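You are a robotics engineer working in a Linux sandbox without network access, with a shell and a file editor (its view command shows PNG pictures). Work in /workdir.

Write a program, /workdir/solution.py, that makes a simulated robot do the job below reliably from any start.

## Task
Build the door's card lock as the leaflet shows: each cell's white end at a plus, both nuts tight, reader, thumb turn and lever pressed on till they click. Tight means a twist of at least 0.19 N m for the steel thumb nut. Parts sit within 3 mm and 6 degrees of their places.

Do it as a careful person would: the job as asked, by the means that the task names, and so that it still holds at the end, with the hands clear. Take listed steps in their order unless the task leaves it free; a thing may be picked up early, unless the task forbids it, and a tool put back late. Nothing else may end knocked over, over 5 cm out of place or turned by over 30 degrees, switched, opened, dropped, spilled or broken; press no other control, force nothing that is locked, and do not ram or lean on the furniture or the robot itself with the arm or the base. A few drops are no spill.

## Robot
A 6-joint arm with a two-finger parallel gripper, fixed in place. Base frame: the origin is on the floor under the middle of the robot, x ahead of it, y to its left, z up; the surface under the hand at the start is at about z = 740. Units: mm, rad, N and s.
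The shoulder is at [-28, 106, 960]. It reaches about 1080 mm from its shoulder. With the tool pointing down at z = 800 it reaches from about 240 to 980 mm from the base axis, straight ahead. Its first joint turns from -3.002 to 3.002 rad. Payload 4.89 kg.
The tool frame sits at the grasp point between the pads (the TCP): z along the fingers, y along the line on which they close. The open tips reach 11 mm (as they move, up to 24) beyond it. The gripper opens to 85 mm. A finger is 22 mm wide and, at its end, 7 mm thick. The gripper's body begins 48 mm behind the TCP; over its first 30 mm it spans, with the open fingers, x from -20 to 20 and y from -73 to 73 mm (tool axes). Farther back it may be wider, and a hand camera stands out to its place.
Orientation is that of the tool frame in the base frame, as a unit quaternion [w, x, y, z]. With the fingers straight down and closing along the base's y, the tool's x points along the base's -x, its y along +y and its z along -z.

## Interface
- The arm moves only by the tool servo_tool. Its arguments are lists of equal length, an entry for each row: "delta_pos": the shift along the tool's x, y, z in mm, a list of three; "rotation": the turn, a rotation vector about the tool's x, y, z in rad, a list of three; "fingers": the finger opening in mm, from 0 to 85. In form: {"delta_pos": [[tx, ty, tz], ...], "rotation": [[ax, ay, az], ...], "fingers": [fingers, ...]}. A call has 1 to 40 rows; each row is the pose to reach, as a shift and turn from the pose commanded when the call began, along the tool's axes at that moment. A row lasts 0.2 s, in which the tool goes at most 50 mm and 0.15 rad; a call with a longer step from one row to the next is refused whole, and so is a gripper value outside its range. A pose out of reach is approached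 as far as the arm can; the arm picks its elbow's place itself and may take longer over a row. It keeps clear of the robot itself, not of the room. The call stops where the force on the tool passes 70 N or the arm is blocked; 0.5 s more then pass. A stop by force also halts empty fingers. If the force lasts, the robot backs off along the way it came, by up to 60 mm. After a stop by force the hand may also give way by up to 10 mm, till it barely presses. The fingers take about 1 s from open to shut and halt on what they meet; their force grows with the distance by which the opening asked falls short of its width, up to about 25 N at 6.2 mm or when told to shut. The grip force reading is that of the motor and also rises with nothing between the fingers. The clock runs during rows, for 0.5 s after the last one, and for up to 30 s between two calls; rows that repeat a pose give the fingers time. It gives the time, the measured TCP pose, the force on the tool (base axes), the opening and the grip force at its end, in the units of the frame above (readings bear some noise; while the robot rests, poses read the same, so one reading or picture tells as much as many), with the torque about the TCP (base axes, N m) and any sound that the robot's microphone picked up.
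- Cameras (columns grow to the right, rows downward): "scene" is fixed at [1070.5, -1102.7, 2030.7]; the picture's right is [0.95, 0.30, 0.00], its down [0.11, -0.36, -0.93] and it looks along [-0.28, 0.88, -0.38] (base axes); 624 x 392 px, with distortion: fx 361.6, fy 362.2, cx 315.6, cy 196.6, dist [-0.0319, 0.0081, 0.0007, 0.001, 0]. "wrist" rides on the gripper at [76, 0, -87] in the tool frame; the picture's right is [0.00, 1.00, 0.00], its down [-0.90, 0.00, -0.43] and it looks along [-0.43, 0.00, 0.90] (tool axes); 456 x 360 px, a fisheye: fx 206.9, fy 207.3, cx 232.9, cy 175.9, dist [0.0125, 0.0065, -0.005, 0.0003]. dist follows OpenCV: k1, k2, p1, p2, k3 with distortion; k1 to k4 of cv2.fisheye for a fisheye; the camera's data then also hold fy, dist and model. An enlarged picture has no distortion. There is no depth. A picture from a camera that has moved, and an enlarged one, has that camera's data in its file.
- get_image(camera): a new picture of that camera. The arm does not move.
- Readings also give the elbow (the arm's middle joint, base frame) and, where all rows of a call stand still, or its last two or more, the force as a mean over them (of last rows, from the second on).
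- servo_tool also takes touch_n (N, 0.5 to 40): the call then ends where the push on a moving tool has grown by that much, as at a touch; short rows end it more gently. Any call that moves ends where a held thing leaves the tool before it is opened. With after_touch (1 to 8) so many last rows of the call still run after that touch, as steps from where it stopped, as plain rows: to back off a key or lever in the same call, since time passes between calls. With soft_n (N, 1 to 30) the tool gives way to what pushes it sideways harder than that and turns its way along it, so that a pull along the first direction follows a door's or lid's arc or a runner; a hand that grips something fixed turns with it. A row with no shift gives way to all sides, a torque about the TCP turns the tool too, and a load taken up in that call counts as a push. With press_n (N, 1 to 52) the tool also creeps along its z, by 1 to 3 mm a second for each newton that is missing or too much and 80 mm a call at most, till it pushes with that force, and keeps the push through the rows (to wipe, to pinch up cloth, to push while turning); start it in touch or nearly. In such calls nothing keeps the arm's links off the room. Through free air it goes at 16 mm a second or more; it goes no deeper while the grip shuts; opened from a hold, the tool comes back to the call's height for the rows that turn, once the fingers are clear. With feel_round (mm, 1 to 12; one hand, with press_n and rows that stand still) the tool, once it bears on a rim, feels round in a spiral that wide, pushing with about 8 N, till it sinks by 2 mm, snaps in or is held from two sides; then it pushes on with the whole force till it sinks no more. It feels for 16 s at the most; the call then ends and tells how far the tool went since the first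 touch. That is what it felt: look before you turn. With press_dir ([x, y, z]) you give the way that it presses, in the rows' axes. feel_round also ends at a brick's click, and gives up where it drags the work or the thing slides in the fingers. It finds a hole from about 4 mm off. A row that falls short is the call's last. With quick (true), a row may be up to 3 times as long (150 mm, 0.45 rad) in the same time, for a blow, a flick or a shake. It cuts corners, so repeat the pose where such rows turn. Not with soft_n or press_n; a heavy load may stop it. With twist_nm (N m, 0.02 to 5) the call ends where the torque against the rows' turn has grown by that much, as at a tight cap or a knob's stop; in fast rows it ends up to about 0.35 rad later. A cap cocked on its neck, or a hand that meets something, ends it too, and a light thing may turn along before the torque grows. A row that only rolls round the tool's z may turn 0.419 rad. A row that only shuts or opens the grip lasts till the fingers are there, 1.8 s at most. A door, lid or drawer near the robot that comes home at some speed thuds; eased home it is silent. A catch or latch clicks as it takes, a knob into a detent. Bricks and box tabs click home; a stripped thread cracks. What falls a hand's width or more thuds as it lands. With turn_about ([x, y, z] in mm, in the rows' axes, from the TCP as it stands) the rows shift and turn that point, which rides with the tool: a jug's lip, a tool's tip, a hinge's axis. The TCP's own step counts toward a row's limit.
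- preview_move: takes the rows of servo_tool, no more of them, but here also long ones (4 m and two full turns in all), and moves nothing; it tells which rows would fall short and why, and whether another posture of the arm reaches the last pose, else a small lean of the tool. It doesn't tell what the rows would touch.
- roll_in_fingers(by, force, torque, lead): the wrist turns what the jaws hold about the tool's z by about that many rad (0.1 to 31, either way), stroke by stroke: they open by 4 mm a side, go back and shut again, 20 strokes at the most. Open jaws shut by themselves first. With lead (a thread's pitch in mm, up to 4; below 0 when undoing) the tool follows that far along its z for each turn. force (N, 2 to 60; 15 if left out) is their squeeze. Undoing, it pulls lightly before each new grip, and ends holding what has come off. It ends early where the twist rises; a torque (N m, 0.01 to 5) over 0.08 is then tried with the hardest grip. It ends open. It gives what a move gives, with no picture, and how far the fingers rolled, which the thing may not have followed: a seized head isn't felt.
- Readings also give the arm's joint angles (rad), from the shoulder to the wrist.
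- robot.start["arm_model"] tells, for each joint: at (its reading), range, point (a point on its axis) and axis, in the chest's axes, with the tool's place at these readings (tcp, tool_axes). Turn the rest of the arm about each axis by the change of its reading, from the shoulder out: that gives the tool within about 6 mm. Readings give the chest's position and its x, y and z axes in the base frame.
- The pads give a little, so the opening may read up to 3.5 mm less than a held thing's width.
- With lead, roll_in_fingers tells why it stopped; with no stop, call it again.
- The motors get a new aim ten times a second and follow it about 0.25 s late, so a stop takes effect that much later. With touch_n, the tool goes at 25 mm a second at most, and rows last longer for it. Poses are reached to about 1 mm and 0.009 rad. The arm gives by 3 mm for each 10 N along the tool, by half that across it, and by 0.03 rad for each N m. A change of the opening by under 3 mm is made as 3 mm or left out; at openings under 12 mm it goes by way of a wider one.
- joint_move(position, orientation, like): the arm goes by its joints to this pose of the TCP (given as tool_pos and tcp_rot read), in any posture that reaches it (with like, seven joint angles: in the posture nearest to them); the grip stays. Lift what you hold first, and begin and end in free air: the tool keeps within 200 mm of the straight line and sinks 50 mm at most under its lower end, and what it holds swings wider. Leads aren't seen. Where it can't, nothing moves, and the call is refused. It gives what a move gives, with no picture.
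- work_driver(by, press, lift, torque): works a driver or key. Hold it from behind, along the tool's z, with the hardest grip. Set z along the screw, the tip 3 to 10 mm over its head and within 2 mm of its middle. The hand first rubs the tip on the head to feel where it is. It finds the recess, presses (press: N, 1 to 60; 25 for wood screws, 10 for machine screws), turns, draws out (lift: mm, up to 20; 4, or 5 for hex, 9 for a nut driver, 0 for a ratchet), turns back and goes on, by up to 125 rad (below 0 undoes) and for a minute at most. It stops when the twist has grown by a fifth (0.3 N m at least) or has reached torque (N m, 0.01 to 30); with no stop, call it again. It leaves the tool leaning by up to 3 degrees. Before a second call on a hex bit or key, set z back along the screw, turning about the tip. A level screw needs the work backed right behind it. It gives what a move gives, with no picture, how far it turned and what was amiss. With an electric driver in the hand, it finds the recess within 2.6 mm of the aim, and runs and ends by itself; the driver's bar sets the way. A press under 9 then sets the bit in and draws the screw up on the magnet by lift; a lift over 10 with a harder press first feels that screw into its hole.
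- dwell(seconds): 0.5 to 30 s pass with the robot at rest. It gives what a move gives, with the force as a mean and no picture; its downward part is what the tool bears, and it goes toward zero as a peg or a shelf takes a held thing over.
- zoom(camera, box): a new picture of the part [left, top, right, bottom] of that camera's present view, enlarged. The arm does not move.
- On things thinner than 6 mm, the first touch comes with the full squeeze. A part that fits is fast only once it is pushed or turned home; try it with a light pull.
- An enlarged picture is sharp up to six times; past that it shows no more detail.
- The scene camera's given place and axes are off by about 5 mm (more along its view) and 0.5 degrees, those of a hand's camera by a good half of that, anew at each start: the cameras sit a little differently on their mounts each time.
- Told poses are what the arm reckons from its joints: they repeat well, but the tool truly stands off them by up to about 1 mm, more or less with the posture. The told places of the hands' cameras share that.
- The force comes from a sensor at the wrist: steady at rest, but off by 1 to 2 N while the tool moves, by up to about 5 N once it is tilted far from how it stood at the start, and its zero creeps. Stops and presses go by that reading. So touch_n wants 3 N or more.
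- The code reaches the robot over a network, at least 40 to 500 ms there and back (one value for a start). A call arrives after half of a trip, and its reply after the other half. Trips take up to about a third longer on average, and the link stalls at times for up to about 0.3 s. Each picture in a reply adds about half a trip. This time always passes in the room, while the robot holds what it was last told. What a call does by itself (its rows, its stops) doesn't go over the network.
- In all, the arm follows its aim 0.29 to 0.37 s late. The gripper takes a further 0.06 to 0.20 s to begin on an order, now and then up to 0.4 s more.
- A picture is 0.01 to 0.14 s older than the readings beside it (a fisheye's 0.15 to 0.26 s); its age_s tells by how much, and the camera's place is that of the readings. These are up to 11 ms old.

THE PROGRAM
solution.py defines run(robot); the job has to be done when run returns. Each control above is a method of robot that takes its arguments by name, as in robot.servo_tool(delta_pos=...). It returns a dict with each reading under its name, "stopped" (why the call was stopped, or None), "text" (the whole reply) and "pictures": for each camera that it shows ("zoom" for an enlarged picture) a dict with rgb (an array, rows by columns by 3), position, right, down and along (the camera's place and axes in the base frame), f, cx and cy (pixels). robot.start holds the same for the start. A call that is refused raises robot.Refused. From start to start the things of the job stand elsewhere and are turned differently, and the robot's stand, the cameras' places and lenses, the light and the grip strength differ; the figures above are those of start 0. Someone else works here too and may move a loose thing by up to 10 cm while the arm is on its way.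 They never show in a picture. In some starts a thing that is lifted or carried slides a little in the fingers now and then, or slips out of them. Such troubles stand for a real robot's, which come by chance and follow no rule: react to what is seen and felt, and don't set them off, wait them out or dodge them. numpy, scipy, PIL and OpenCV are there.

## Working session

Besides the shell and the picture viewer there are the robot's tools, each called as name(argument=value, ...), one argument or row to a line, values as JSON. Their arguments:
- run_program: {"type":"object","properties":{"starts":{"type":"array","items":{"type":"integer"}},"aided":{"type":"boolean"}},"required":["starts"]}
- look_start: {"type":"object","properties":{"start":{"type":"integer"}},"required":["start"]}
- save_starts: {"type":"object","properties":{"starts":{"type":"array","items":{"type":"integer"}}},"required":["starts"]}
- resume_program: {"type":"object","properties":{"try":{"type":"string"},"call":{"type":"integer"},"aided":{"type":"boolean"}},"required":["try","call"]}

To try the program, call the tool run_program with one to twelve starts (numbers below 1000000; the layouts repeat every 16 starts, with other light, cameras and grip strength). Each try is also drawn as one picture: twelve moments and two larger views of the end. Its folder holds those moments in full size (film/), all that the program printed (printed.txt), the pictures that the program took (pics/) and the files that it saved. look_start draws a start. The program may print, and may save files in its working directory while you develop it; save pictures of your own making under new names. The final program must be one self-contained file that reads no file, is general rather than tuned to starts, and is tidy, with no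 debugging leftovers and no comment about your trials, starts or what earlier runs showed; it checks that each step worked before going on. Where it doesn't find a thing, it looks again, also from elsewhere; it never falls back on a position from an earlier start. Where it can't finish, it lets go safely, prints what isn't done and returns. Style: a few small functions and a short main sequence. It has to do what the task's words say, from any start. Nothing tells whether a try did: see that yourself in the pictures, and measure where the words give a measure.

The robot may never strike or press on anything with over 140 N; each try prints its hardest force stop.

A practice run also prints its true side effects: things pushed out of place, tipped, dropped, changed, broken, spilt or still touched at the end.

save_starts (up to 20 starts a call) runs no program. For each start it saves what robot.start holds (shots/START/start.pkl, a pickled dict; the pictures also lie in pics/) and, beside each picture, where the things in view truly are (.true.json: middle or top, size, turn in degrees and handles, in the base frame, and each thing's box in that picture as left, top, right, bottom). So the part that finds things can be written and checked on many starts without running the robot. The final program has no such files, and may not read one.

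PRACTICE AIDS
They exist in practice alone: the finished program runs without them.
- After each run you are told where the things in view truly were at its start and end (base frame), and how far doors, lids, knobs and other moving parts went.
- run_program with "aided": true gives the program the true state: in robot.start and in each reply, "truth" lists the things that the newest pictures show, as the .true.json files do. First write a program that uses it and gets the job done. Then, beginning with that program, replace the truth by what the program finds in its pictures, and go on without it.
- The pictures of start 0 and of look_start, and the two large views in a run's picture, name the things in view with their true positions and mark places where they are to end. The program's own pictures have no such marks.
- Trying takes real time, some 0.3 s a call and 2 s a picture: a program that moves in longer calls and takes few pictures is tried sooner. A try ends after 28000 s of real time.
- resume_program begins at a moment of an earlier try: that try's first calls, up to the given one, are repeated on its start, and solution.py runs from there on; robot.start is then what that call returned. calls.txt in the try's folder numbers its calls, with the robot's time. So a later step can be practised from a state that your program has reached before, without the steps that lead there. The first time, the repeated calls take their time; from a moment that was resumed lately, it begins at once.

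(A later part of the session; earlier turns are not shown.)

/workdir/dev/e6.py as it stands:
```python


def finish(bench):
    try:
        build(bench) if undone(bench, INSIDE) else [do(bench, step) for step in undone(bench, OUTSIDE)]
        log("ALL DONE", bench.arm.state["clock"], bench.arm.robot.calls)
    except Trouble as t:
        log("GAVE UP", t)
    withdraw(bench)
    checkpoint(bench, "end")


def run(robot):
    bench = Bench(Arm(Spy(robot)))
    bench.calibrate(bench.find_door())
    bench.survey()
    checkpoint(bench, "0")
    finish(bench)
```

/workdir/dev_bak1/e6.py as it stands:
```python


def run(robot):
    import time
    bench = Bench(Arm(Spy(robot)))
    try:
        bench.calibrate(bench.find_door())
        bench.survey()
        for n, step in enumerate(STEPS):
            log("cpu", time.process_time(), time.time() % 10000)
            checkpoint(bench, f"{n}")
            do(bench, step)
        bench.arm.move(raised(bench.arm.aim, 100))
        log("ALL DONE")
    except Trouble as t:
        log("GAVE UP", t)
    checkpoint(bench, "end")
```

```bash
cd /workdir; wc -l dev/p*.py dev/e6.py solution.py
```

```text
   431 dev/p1.py
    82 dev/p2.py
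   160 dev/p3.py
   313 dev/p4.py
   271 dev/p5.py
   220 dev/p6.py
    96 dev/p9.py
    18 dev/e6.py
  1591 solution.py
  3182 total
```

```bash
cd /workdir; cat dev/p1.py dev/p2.py
```

```text
"""Builds the door's card lock as the leaflet shows.

Every part is a small 3D model that is found and fitted in the hand camera's pictures.
Poses are 4 x 4 matrices in the base frame; lengths are in mm, angles in rad.
"""
from dataclasses import dataclass, field
from functools import lru_cache
from itertools import combinations, product

import cv2
import numpy as np
from numpy.linalg import inv, norm
from scipy.spatial.transform import Rotation

PI = np.pi
UP = np.array([0.0, 0.0, 1.0])
TABLE = 740.0
CHANCE = np.random.default_rng(0)


class Trouble(Exception):
    """A step did not work out."""


class Lost(Trouble):
    """A thing was not found."""


# ---------------------------------------------------------------- poses

def pose(x=0.0, y=0.0, z=0.0, turn=(0, 0, 0)):
    T = np.eye(4)
    T[:3, :3] = Rotation.from_rotvec(turn).as_matrix()
    T[:3, 3] = x, y, z
    return T


def spin(yaw):
    return pose(turn=(0, 0, yaw))


def apply(T, points):
    return np.asarray(points, float) @ T[:3, :3].T + T[:3, 3]


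def turn_of(T):
    return Rotation.from_matrix(T[:3, :3]).as_rotvec()


def heading(T):
    return np.arctan2(T[1, 0], T[0, 0])


def raised(T, height):
    return pose(z=height) @ T


def tipped(point, turn):
    """A turn about a point."""
    return pose(*point, turn) @ pose(*-np.asarray(point))


def lean_of(tool):
    return np.arccos(np.clip(-tool[2, 2], -1, 1))


def unit(v):
    return v / (norm(v, axis=-1, keepdims=True) + 1e-12)


def wrap(angle):
    return (angle + PI) % (2 * PI) - PI


DOWN = pose(turn=(0, PI, 0))


def tool_pose(point, yaw, lean=(0, 0, 0)):
    """The tool pointing down, its camera looking along yaw, then leant by a rotation vector."""
    return pose(*point, turn=lean) @ spin(yaw) @ DOWN


def yaw_and_lean(tool):
    axis = np.cross(-UP, tool[:3, 2])
    lean = unit(axis) * np.arctan2(norm(axis), -tool[2, 2])
    return turn_of(pose(turn=-lean) @ tool @ DOWN)[2], lean


# ---------------------------------------------------------------- shapes

@dataclass
class Shape:
    """Edge samples (point, tangent, the two faces' normals, is it only an outline) and convex solids."""
    edges: np.ndarray = field(default_factory=lambda: np.zeros((0, 13)))
    solids: list = field(default_factory=list)

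    def __add__(self, other):
        return Shape(np.vstack([self.edges, other.edges]), self.solids + other.solids)

    def moved(self, T):
        edges = self.edges.copy()
        edges[:, :12] = (edges[:, :12].reshape(-1, 3) @ T[:3, :3].T).reshape(-1, 12)
        edges[:, :3] += T[:3, 3]
        back = inv(T)
        return Shape(edges, [planes @ back for planes in self.solids])

    def bulk(self):
        return Shape(solids=self.solids)

    def spans(self, points, ways, margin):
        """For each solid, grown by a margin: where rays from the points enter and leave it."""
        for planes in self.solids:
            rate = ways @ planes[:, :3].T + 1e-9
            reach = (margin - points @ planes[:, :3].T - planes[:, 3]) / rate
            yield np.where(rate < 0, reach, 0).max(1), np.where(rate > 0, reach, 1e4).min(1)

    def hides(self, points, eye):
        """Which points a solid hides from the eye."""
        hidden = np.zeros(len(points), bool)
        for enter, leave in self.spans(points, eye - points, -0.15):
            hidden |= enter < np.minimum(leave, 1)
        return hidden

    def escape(self, points, way, margin=0):
        """How far each point has to go along a way till it is past all solids."""
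        far = np.zeros(len(points))
        for enter, leave in self.spans(points, way, margin):
            far = np.maximum(far, leave * (enter < leave))
        return far

    def seen_from(self, eye):
        ray = eye - self.edges[:, :3]
        a, b = (ray * self.edges[:, 6:9]).sum(1) > 0, (ray * self.edges[:, 9:12]).sum(1) > 0
        edges = self.edges[np.where(self.edges[:, 12] > 0, a ^ b, a | b)]
        return edges[~self.hides(edges[:, :3], eye)]

    def distance(self, points):
        """About how near the points come to the solids; below 0 inside."""
        return min([(points @ p[:, :3].T + p[:, 3]).max(1).min() for p in self.solids], default=1e3)


def outline(a, b, r=0, at=(0, 0), facets=12):
    """The corners, anticlockwise, of an a x b rectangle rounded by r."""
    r = min(r, a / 2, b / 2)
    arcs = []
    for k, sign in enumerate([(1, 1), (-1, 1), (-1, -1), (1, -1)]):
        t = (k + np.linspace(0, 1, facets + 1)) * PI / 2
        arcs.append(np.multiply(sign, [a / 2 - r, b / 2 - r]) + r * np.c_[np.cos(t), np.sin(t)])
    corners = np.vstack(arcs)
    return corners[norm(corners - np.roll(corners, 1, 0), axis=1) > 1e-6] + at


def edge_samples(starts, ends, faces1, faces2, step, outline_only=False):
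    rows = []
    for a, b, n1, n2 in zip(*np.broadcast_arrays(starts, ends, faces1, faces2)):
        count = max(1, round(norm(b - a) / step))
        points = a + ((np.arange(count) + 0.5) / count)[:, None] * (b - a)
        rows.append(np.c_[points, np.tile(np.r_[unit(b - a), n1, n2, outline_only], (count, 1))])
    return np.vstack(rows)


def body(a, b, r, z0, z1, chamfer=0, at=(0, 0), facets=12, step=1.0):
    """An upright prism on a rounded rectangle, with an optional chamfer round its top."""
    levels = [(z0, 0), (z1 - chamfer, 0)] + [(z1, chamfer)] * (chamfer > 0)
    rings = [np.insert(outline(a - 2 * inset, b - 2 * inset, r, at, facets), 2, z, 1) for z, inset in levels]
    walls = [unit(np.cross(np.roll(low, -1, 0) - low, high - low)) for low, high in zip(rings, rings[1:])]
    faces = [-UP] + walls + [UP]
    edges = [edge_samples(ring, np.roll(ring, -1, 0), below, above, step)
             for ring, below, above in zip(rings, faces, faces[1:])]
    edges.append(edge_samples(rings[0], rings[1], np.roll(walls[0], 1, 0), walls[0], step, r > 0))
    planes = [np.c_[wall, -(wall * ring).sum(1)] for wall, ring in zip(walls, rings)]
    return Shape(np.vstack(edges), [np.vstack(planes + [[0, 0, 1, -z1], [0, 0, -1, z0]])])


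def rod(d, z0, z1, chamfer=0, at=(0, 0), facets=12):
    return body(d, d, d / 2, z0, z1, chamfer, at, facets)


def mark(a, b, r, z, at=(0, 0), step=0.7, facing=UP):
    """The rim of a hole or of a printed mark on a level face."""
    corners = np.insert(outline(a, b, r, at, 8), 2, z, 1)
    return Shape(edge_samples(corners, np.roll(corners, -1, 0), facing, facing, step))


def ring(d, z, at=(0, 0), facing=UP):
    return mark(d, d, d / 2, z, at, facing=facing)


def joined(shapes):
    return sum(shapes, Shape())


@dataclass(eq=False)
class Kind:
    """A kind of thing; its frame is under the middle of its foot."""
    name: str
    shape: Shape
    level: float              # height of the face by which it is searched
    patches: list             # (colour, outline) on that face
    symmetry: int             # ways round that count as the same
    grips: list = ()          # to fit it: (closing direction, width, height of the fingertips, shift to the side)
    pinches: list = ()        # to take it however it lies: (closing direction, width, point between the pads)
    lies: list = ()           # the turns that bring it to rest on another side
    reversible: bool = False  # upside down counts as the same
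    stand: float = 0          # height of its foot over the table before it is fitted

    def __post_init__(self):
        self.points = self.shape.edges[::3, :3]
        low, high = self.shape.edges[:, :3].min(0), self.shape.edges[:, :3].max(0)
        self.middle, self.height, self.radius = (low + high) / 2, high[2], norm(high - low) / 2


SLOTS = (-27, -9, 9, 27)
PLUS_SIDE = (1, -1, 1, -1)
STUDS, PINS = (-146, 146), ((-40, -19), (-16, 19))
HOLDER_AT, BOARD_AT, MOTOR_AT, LEVER_AT, TURN_AT = -92, -28, 12, 56, 106
X, Y = (0, 0, PI / 2), (0, 0, 0)  # turns that bring y onto a closing direction
OVER, ON_X, ON_Y = (PI, 0, 0), (0, PI / 2, 0), (PI / 2, 0, 0)

DOOR = Kind("door", joined(
    [body(316, 59, 0, -10, 0, step=2), body(350, 110, 0, -50, -10, step=3),
     mark(77.2, 55.6, 0, 0, (HOLDER_AT, 0), 2), mark(25.2, 41.2, 0, 0, (MOTOR_AT, 0), 1.5),
     mark(8.6, 8.6, 0, 0, (LEVER_AT, 0)), mark(6.6, 6.6, 0, 0, (TURN_AT, 0)), body(22, 156, 0, -50, -42).bulk()]
    + [rod(8, 0, 3.2, 0, at, 4) + rod(4, 3.2, 11.2, 0.8, at, 3) for at in PINS]
    + [rod(10, 0, 16, 0, (u, 0), 4) + rod(6, 16, 32, 1, (u, 0), 4) for u in STUDS]),
    0, [("grey", outline(316, 59))], 1, stand=50)
LONG = Kind("long spindle", body(8, 8, 0, 0, 75, 1.2), 75, [("grey", outline(7, 7))], 4,
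            [(X, 8, 34, 0)], [(X, 8, (0, 0, z)) for z in (48, 58)], [ON_X], True, 6)
SHORT = Kind("short spindle", body(6, 6, 0, 0, 62, 1), 62, [("yellow", outline(6, 6))], 4,
             [(X, 6, 34, 0)], [(X, 6, (0, 0, z)) for z in (44, 52)], [ON_X], True, 6)
MOTOR = Kind("clutch motor", body(24, 40, 1, 0, 18, facets=2) + body(14, 24, 0.6, 18, 20, facets=1),
             18, [("grey", outline(24, 40))], 2, [(Y, 40, 9, 0), (X, 24, 9, 0)],
             [(Y, 40, (0, 0, 10))] + [(X, 24, (0, y, 10)) for y in (0, 10, -10)], [OVER, ON_X, ON_Y])
CASSETTE = Kind("spring cassette", rod(42, 0, 12, 0.5) + mark(9, 9, 0, 12, step=0.4) + mark(9, 9, 0, 0, step=0.4, facing=-UP),
                12, [("yellow", outline(42, 42, 21))], 4, [((0, 0, a), 42, 2, 0) for a in (0, 0.4, -0.4, PI / 4)],
                [((0, 0, k * PI / 8), 42, (0, 0, 6)) for k in range(4)], [ON_X], True)
HOLDER = Kind("cell holder", joined(
    [Shape(body(76, 54.4, 0, 0, 10).edges), body(76, 54.4, 0, 0, 2.5).bulk()]
    + [mark(15.2, 51.6, 0, 10, (u, 0), 2) for u in SLOTS]
    + [body(2.8, 54.4, 0, 0, 10, at=(u, 0)).bulk() for u in (-36.6, -18, 0, 18, 36.6)]
    + [body(76, 1.4, 0, 0, 10, at=(0, v)).bulk() for v in (-26.5, 26.5)]
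    + [mark(9, 1.9, 0, 3.3, (u, 18 * side)) for u in SLOTS for side in (1, -1)]
    + [mark(1.9, 9, 0, 3.3, (u, 18 * side)) for u, side in zip(SLOTS, PLUS_SIDE)]),
    10, [("grey", outline(76, 54.4))], 2, [(Y, 54.4, 4, 0)],
    [(Y, 54.4, (x, 0, 5.5)) for x in (0, 22, -22)] + [(X, 76, (0, y, 5.5)) for y in (0, 14, -14)], [OVER, ON_X, ON_Y])
BOARD = Kind("circuit board", joined(
    [body(40, 52, 0, 0, 1.6), body(16, 19.8, 0, 1.6, 11.6)]
    + [ring(5.2, 1.6, (12 * s, 19 * s)) + ring(5.2, 0, (12 * s, 19 * s), -UP)
       + body(10, 7, 0, 1.6, 3.1, at=(11 * s, -18.5 * s)) for s in (1, -1)]),
    1.6, [("green", outline(40, 52))], 2, [(X, 16, 3.8, 0)],
    [(X, 16, (0, 0, 7)), (Y, 19.8, (0, 0, 7)), (Y, 52, (0, 0, 1))] + [(X, 40, (0, y, 1)) for y in (0, 12, -12)], [OVER])
CELL = Kind("cell", (rod(14.1, -25.1, 12.35) + rod(14.1, 12.35, 23.3) + rod(5, 23.3, 25.1, facets=3)).moved(pose(z=7, turn=ON_X)),
            7, [("green", outline(37.6, 14, at=(-6.2, 0))), ("grey", outline(11, 14, at=(18, 0)))], 1,
            [(X, 50.2, 5, s) for s in (0, 3, -3, 6.5, -6.5)] + [(X, 50.2, 7.8, 0)],
            [(X, 50.2, (0, 0, 7))] + [(Y, 14, (x, 0, 6)) for x in (0, 12, -12)])
COVER = Kind("lock cover", joined(
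    [body(324.2, 66, 0, 0, 29, step=2), mark(67.7, 45.7, 3, 29, (HOLDER_AT, 0), 1.5),
     ring(13.5, 29, (LEVER_AT, 0)), ring(10.6, 29, (TURN_AT, 0))] + [ring(6.8, 29, (u, 0)) for u in STUDS]),
    29, [("grey", outline(324, 66))], 1, [(Y, 66, 6, 0)], [(Y, 66, (0, 0, z)) for z in (12, 20)])
NUT = Kind("thumb nut", rod(27, 4, 14, facets=3) + rod(16, 0, 4, facets=6) + ring(6.5, 14) + ring(6.5, 0, facing=-UP),
           14, [("grey", outline(27, 27, 13.5))], 12, [((0, 0, PI / 12), 26.5, 4, 0)], [((0, 0, PI / 12), 26.5, (0, 0, 9))], [OVER, ON_X])
BUSH = Kind("nylon bush", rod(32, 0, 8) + ring(12.4, 8) + ring(12.4, 0, facing=-UP), 8, [("grey", outline(32, 32, 16))], 12,
            [(X, 32, 1.8, 0)], [(X, 32, (0, 0, 4.6))], [ON_X], True)
READER = Kind("card reader", joined(
    [body(78, 56, 6, 3, 14, 2, facets=4), body(67, 45, 3, 0, 3, facets=2)]
    + [ring(d + w, 14.3) for d in (10, 22, 34) for w in (-1.5, 1.5)]),
    14, [("grey", outline(78, 56, 6))], 2, [(Y, 56, 4.5, 0)],
    [(Y, 56, (x, 0, 7.5)) for x in (0, 20, -20)] + [(X, 78, (0, 0, 7.5))], [OVER, ON_X, ON_Y])
TURN = Kind("thumb turn", rod(24, 0, 14.3) + body(10, 32, 3, 14.3, 27.8, 1.5, facets=3) + mark(6.6, 6.6, 0, 0, facing=-UP),
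            21, [("grey", outline(24, 28, 12))], 2, [(X, 10, 16, 0)],
            [(X, 10, (0, 0, 21)), (Y, 32, (0, 0, 21)), (X, 24, (0, 0, 7))], [OVER, ON_X, ON_Y])
LEVER = Kind("lever", joined(
    [rod(24, 0, 43, 1), body(18, 117, 5.8, 28.3, 41.7, 3, at=(0, -55.5), facets=3), mark(8.6, 8.6, 0, 0, facing=-UP)]),
    42, [("grey", outline(17, 125, 6, (0, -51)))], 1, [(X, 24, 16, 0)],
    [(X, 24, (0, 0, 20)), (X, 24, (0, 0, 30)), (Y, 24, (0, 0, 8)), (X, 18, (0, -35, 35))],
    [OVER, ON_X, (0, -PI / 2, 0)], stand=30)
REST = Kind("cell rest", joined([body(136, 60, 0, 0, 3, step=2)] + [
    body(3, 8, 0, 3, 9, at=at).bulk() for at in product(range(-63, 64, 18), (-20, 20))]),
    3, [("grey", outline(136, 60))], 2)
RACK = Kind("spindle block", joined(
    [body(124, 60, 0, 0, 30, step=2), body(8, 8, 0, 30, 56, at=(44, 0)).bulk(),
     body(18, 82, 0, 0, 3, at=(44, -71), step=2), body(18, 12, 0, 0, 57, at=(44, -104), step=2)]), 30, [], 1)
ON_RACK = {LONG: -45, SHORT: -2, LEVER: 44}
LEAFLET = Kind("leaflet", (body(420, 324, 0, -4, 0, at=(0, 162), step=6) + body(420, 324, 0, -150, 0, at=(0, 162)).bulk())
               .moved(pose(z=3, turn=(0.95, 0, 0))), 3, [("grey", outline(420, 30, at=(0, 15)))], 1)
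NEIGHBOURS = Kind("neighbours", body(300, 800, 0, 0, 30, at=(-615, 0), step=9) + body(300, 800, 0, 0, 200, at=(600, 0), step=9),
                  0, [], 1)


@lru_cache
def lies_of(kind):
    """The ways in which a thing may lie, each as a kind of its own with the thing's pose in it."""
    lies = [(kind, np.eye(4))]
    for turn in kind.lies:
        T = pose(turn=turn) @ pose(*-kind.middle)
        T = raised(T, -apply(T, kind.points)[:, 2].min())
        shape = kind.shape.moved(T)
        hull = cv2.convexHull(np.float32(shape.edges[:, :2]))[:, 0]
        level = np.median(shape.seen_from(1e5 * UP)[:, 2])
        lies.append((Kind(kind.name, shape, level, [(kind.patches[0][0], hull)], 1 + kind.reversible), T))
    return lies


def plainest(kind, T):
    """Of the poses that mean the same for a thing, the most upright."""
    if kind is CELL:
        return T @ tipped(kind.middle, (-np.arctan2(T[2, 1], T[2, 2]), 0, 0))
    return T @ pose(z=kind.height, turn=OVER) if kind.reversible and T[2, 2] < 0 else T


# ---------------------------------------------------------------- pictures

class View:
    """One picture of the hand camera; `camera` is its pose, `cover` what hides things in it."""

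    def __init__(self, picture, tool, camera, cover):
        self.lens, self.tool, self.camera, self.cover = picture, tool, camera, cover
        self.rgb = np.asarray(picture["rgb"], np.float32)
        self.tones = cv2.GaussianBlur(12 * np.sqrt(self.rgb + 8), (0, 0), 0.8)
        self.new_edges, self.new_areas = np.ones((2, *self.rgb.shape[:2]), np.float32)
        self.grain = 0.2 + np.median(norm(self.tones[2:] - self.tones[:-2], axis=2)) / 2

    def pixels(self, local):
        return lens_pixels(self.lens, local)

    def shows(self, local, margin=4):
        uv = self.pixels(local)
        return (local[:, 2] > 10) & (uv > margin).all(1) & (uv < np.subtract(self.rgb.shape[1::-1], margin + 1)).all(1)

    def ignore(self, things):
        """Blanks out things that are known, so that they are not taken for others."""
        for thing in things:
            to_camera = inv(self.camera) @ thing.pose
            local = apply(to_camera, thing.kind.shape.seen_from(inv(to_camera)[:3, 3])[:, :3])
            local = local[local[:, 2] > 30]
            spots = np.int32(self.pixels(local).round())
            for spot, depth in zip(spots.tolist(), local[:, 2]):
                cv2.circle(self.new_edges, spot, round(1.8 * self.lens["f"] / depth), 0, -1)
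            for mask in [self.new_areas] + [self.new_edges] * (thing.kind is LEAFLET) if len(spots) else []:
                cv2.fillConvexPoly(mask, cv2.convexHull(spots), 0)

    def nearest_edges(self, local, tangents, reach):
        """For points in the camera's frame: the nearest edge's pixel, the normal and how clear the edge is."""
        uv = self.pixels(local)
        along = unit(self.pixels(local + 0.1 * tangents) - uv)
        across = along[:, ::-1] * [1, -1]
        steps = np.arange(-np.ceil(reach) - 2, np.ceil(reach) + 3)
        slopes = []
        for shift in (-2, 0, 2):
            spots = ((uv + shift * along)[:, None] + steps[:, None] * across[:, None]).astype(np.float32)
            profile = cv2.remap(self.tones, spots, None, cv2.INTER_LINEAR, borderMode=cv2.BORDER_REPLICATE)
            slopes.append((profile[:, 2:] - profile[:, :-2]) / 2)
        slope = np.maximum(norm(np.mean(slopes, 0), axis=2) - 0.5 * norm(slopes[0] - slopes[2], axis=2) / 2, 0)
        before, here, after, steps = slope[:, :-2], slope[:, 1:-1], slope[:, 2:], steps[2:-2]
        merit = np.sqrt(here) * ((here >= before) & (here >= after)) * np.exp(-(steps / reach) ** 2)
        best = np.arange(len(uv)), merit.argmax(1)
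        a, b, c = before[best], here[best], after[best]
        offset = steps[best[1]] + np.clip(0.5 * (a - c) / np.minimum(a - 2 * b + c, -1e-6), -0.5, 0.5)
        found = uv + offset[:, None] * across
        new = cv2.remap(self.new_edges, np.float32(found[None]), None, cv2.INTER_NEAREST)[0]
        return found, across, np.clip((b / self.grain - 1.2) / 2, 0, 1) * (merit[best] > 0) * new


def told_camera(picture):
    axes = np.c_[picture["right"], picture["down"], picture["along"]]
    return pose(*picture["position"], Rotation.from_matrix(axes).as_rotvec())


def lens_pixels(lens, local):
    flat = local[:, :2] / np.maximum(local[:, 2:], 1e-3)
    if lens.get("model") == "fisheye":
        radius = norm(local[:, :2], axis=1, keepdims=True)
        angle = np.arctan2(radius, local[:, 2:])
        flat = unit(local[:, :2]) * angle * np.polyval([*lens["dist"][::-1], 1], angle ** 2)
    return flat * [lens["f"], lens.get("fy", lens["f"])] + [lens["cx"] - 0.5, lens["cy"] - 0.5]


@dataclass(order=True)
class Fit:
    sure: float                               # midway between the support and its least in any one direction
    support: float                            # the share of the visible edges that were found
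    pose: np.ndarray = field(compare=False)
    mount: np.ndarray = field(compare=False)  # the correction to the camera's mount


def fit(shape, guess, views, slack, reach=1.5, mount_slack=(0,) * 6):
    """Moves a shape until its edges lie on those in the pictures.

    slack: how far off the guess may be along and about its own axes; reach: how far to look at first.
    With mount_slack the camera's mount is fitted too.
    """
    scale = np.r_[slack, mount_slack]
    x = np.zeros(12)

    def poses(x):
        d = x * scale
        return guess @ pose(*d[:3], d[3:6]), pose(*d[6:9], d[9:])

    def misses(x):
        T, mount = poses(x)
        return np.concatenate([((view.pixels(apply(inv(view.camera @ mount) @ T, points)) - found) * across).sum(1)
                               for view, points, found, across, _, _ in matches])

    for span in [reach * 0.7 ** k for k in range(12) if reach * 0.7 ** k > 0.5] + [0.5, 0.5]:
        T, mount = poses(x)
        matches = []
        for view in views:
            to_camera = inv(view.camera @ mount) @ T
            edges = shape.seen_from(inv(to_camera)[:3, 3])
            edges = edges[view.shows(apply(to_camera, edges[:, :3]))]
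            edges = edges[~view.cover.hides(apply(T, edges[:, :3]), view.camera[:3, 3])]
            if len(edges):
                local = apply(to_camera, edges[:, :3])
                pixels = np.clip(span * view.lens["f"] / local[:, 2].mean(), 2, 40)
                found = view.nearest_edges(local, edges[:, 3:6] @ to_camera[:3, :3].T, pixels)
                matches.append((view, edges[:, :3], *found, np.tile([pixels, 160 / len(edges)], (len(edges), 1))))
        if sum(len(match[1]) for match in matches) < 15:
            return Fit(0.0, 0.0, guess, np.eye(4))
        clear, (pixels, share) = (np.concatenate([match[k] for match in matches]).T for k in (4, 5))
        miss = misses(x)
        slopes = np.array([(misses(x + 1e-3 * e) - miss) / 1e-3 if s else 0 * miss
                           for e, s in zip(np.eye(12), scale)]).T
        step = np.zeros(12)
        for _ in range(6):
            weight = clear * share / pixels / (1 + (3 * (miss + slopes @ step) / pixels) ** 2) ** 1.5
            step = -np.linalg.solve(slopes.T @ (slopes * weight[:, None]) + np.eye(12), slopes.T @ (weight * miss) + x)
        x = x + step
    found = clear * (np.abs(miss + slopes @ step) < 0.6 * pixels)
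    across = np.vstack([match[3] for match in matches])
    worst = np.linalg.eigvals(np.linalg.solve(across.T @ across + np.eye(2), across.T * found @ across)).real.min()
    return Fit((found.mean() + worst) / 2, found.mean(), *poses(x))


# ---------------------------------------------------------------- searching

def colour_maps(rgb, wood):
    """How grey, green and yellow each pixel is, beside the colour of the table's wood."""
    r, g, b = np.moveaxis(np.log(rgb + 12), 2, 0)
    warm, leafy = r - b - wood[0], g - r - wood[1]
    green = np.clip((leafy - 0.3) / 0.15, 0, 1) * np.clip((g - b - 0.08) / 0.08, 0, 1)
    return {"green": green, "grey": np.clip((-warm - 0.1) / 0.12, 0, 1) * (1 - green),
            "yellow": np.clip((g - b - wood[0] - wood[1] - 0.15) / 0.2, 0, 1)}


def wood_colour(views):
    logs = np.log(np.vstack([view.rgb[::4, ::4].reshape(-1, 3) for view in views]) + 12)
    tints = np.c_[logs[:, 0] - logs[:, 2], logs[:, 1] - logs[:, 0]]
    return np.median(tints[(tints[:, 0] > 0.2) & (logs[:, 1] > 4)], axis=0)


def plan_view(views, frame, size, grid, colours, wood):
    """Edge directions and colours on the plane of a frame, as the pictures show them together."""
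    nx, ny = (np.array(size) / grid / 2).astype(int)
    points = np.stack([*np.meshgrid(np.arange(-nx, nx + 1), np.arange(-ny, ny + 1)), np.zeros((2 * ny + 1, 2 * nx + 1))], 2)
    points = apply(frame, grid * points.reshape(-1, 3))
    total, weights = 0, 1e-3
    for view in views:
        local = apply(inv(view.camera), points)
        shown = view.shows(local).reshape(2 * ny + 1, -1)
        if not shown.any():
            continue
        coarser = grid * view.lens["f"] / np.median(local[shown.ravel(), 2])
        spots = np.clip(view.pixels(local), -9, 9999).reshape(*shown.shape, 2).astype(np.float32)
        rgb = cv2.remap(cv2.GaussianBlur(view.rgb, (0, 0), max(0.5, 0.4 * coarser)), spots, None,
                        cv2.INTER_LINEAR, borderMode=cv2.BORDER_REPLICATE)
        dy, dx = np.gradient(np.log(rgb + 20), axis=(0, 1))
        new_edges, new_areas = (cv2.remap(mask, spots, None, cv2.INTER_LINEAR) for mask in (view.new_edges, view.new_areas))
        gain = new_edges / ((dx * dx + dy * dy).sum(2) + 0.004)
        maps = colour_maps(rgb, wood)
        maps["grey"] *= new_areas
        layers = [gain * (dx * dx - dy * dy).sum(2), 2 * gain * (dx * dy).sum(2)] + [maps[c] for c in colours]
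        weight = cv2.distanceTransform(shown.astype(np.uint8), cv2.DIST_L1, 3).clip(0, 40 / grid)[..., None]
        total, weights = total + weight * np.dstack(layers), weights + weight
    return np.float32(total / weights + np.zeros((2 * ny + 1, 2 * nx + 1, 2 + len(colours))))


def template(kind, edges, yaw, grid, half):
    """What plan_view shows of a thing that is turned by yaw."""
    layers = np.zeros((2 * half + 1, 2 * half + 1, 2 + len(kind.patches)), np.float32)
    turn = spin(yaw)[:2, :2].T
    x, y = np.round((edges[:, :2] - kind.middle[:2]) @ turn / grid + half).astype(int).T
    angle = 2 * (np.arctan2(edges[:, 4], edges[:, 3]) + yaw)
    np.add.at(layers[..., :2], (y, x), -0.5 * np.c_[np.cos(angle), np.sin(angle)] / len(edges))
    for k, (_, corners) in enumerate(kind.patches):
        corners = (corners - kind.middle[:2]) @ turn / grid + half
        inside = cv2.fillPoly(np.zeros(layers.shape[:2], np.uint8), [np.int32(16 * corners)], 1, shift=4)
        around = cv2.dilate(inside, np.ones((7, 7), np.uint8)) - inside
        layers[..., 2 + k] = 0.5 * (inside / inside.sum() - around / around.sum()) / len(kind.patches)
    return layers


def candidates(kind, views, frame, size, wood, count):
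    """The likeliest poses of a thing that stands on the frame's plane, its middle within size round the origin."""
    edges = kind.shape.seen_from(1e5 * UP)
    edges = edges[(np.abs(edges[:, 2] - kind.level) < 7.5) & (np.abs(edges[:, 5]) < 0.5)]
    radius = norm(edges[:, :2] - kind.middle[:2], axis=1).max()
    grid = np.clip(np.clip(np.ptp(edges[:, :2], axis=0).min() / 4, radius / 45, radius / 9), 1, 6)
    half = int(radius / grid) + 5
    plan = plan_view(views, frame @ pose(z=kind.level), np.add(size, 2 * half * grid), grid,
                     [colour for colour, _ in kind.patches], wood)
    span = 2 * PI / kind.symmetry
    yaws = np.linspace(0, span, int(span * radius / grid / 1.5) + 1, endpoint=False)
    best, best_yaw = -1, 0
    for yaw in yaws:
        score = cv2.matchTemplate(plan, template(kind, edges, yaw, grid, half), cv2.TM_CCORR)
        best, best_yaw = np.maximum(best, score), np.where(score > best, yaw, best_yaw)
    found = []
    for _ in range(count):
        row, column = np.unravel_index(best.argmax(), best.shape)
        x, y = (np.array([column, row]) - np.array(best.shape[::-1]) // 2) * grid
        found.append((float(best[row, column]), frame @ pose(x, y) @ spin(best_yaw[row, column]) @ pose(*-kind.middle[:2])))
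        cv2.circle(best, (int(column), int(row)), int(max(min(12, radius), radius / 3) / grid), -1, -1)
    return found
```

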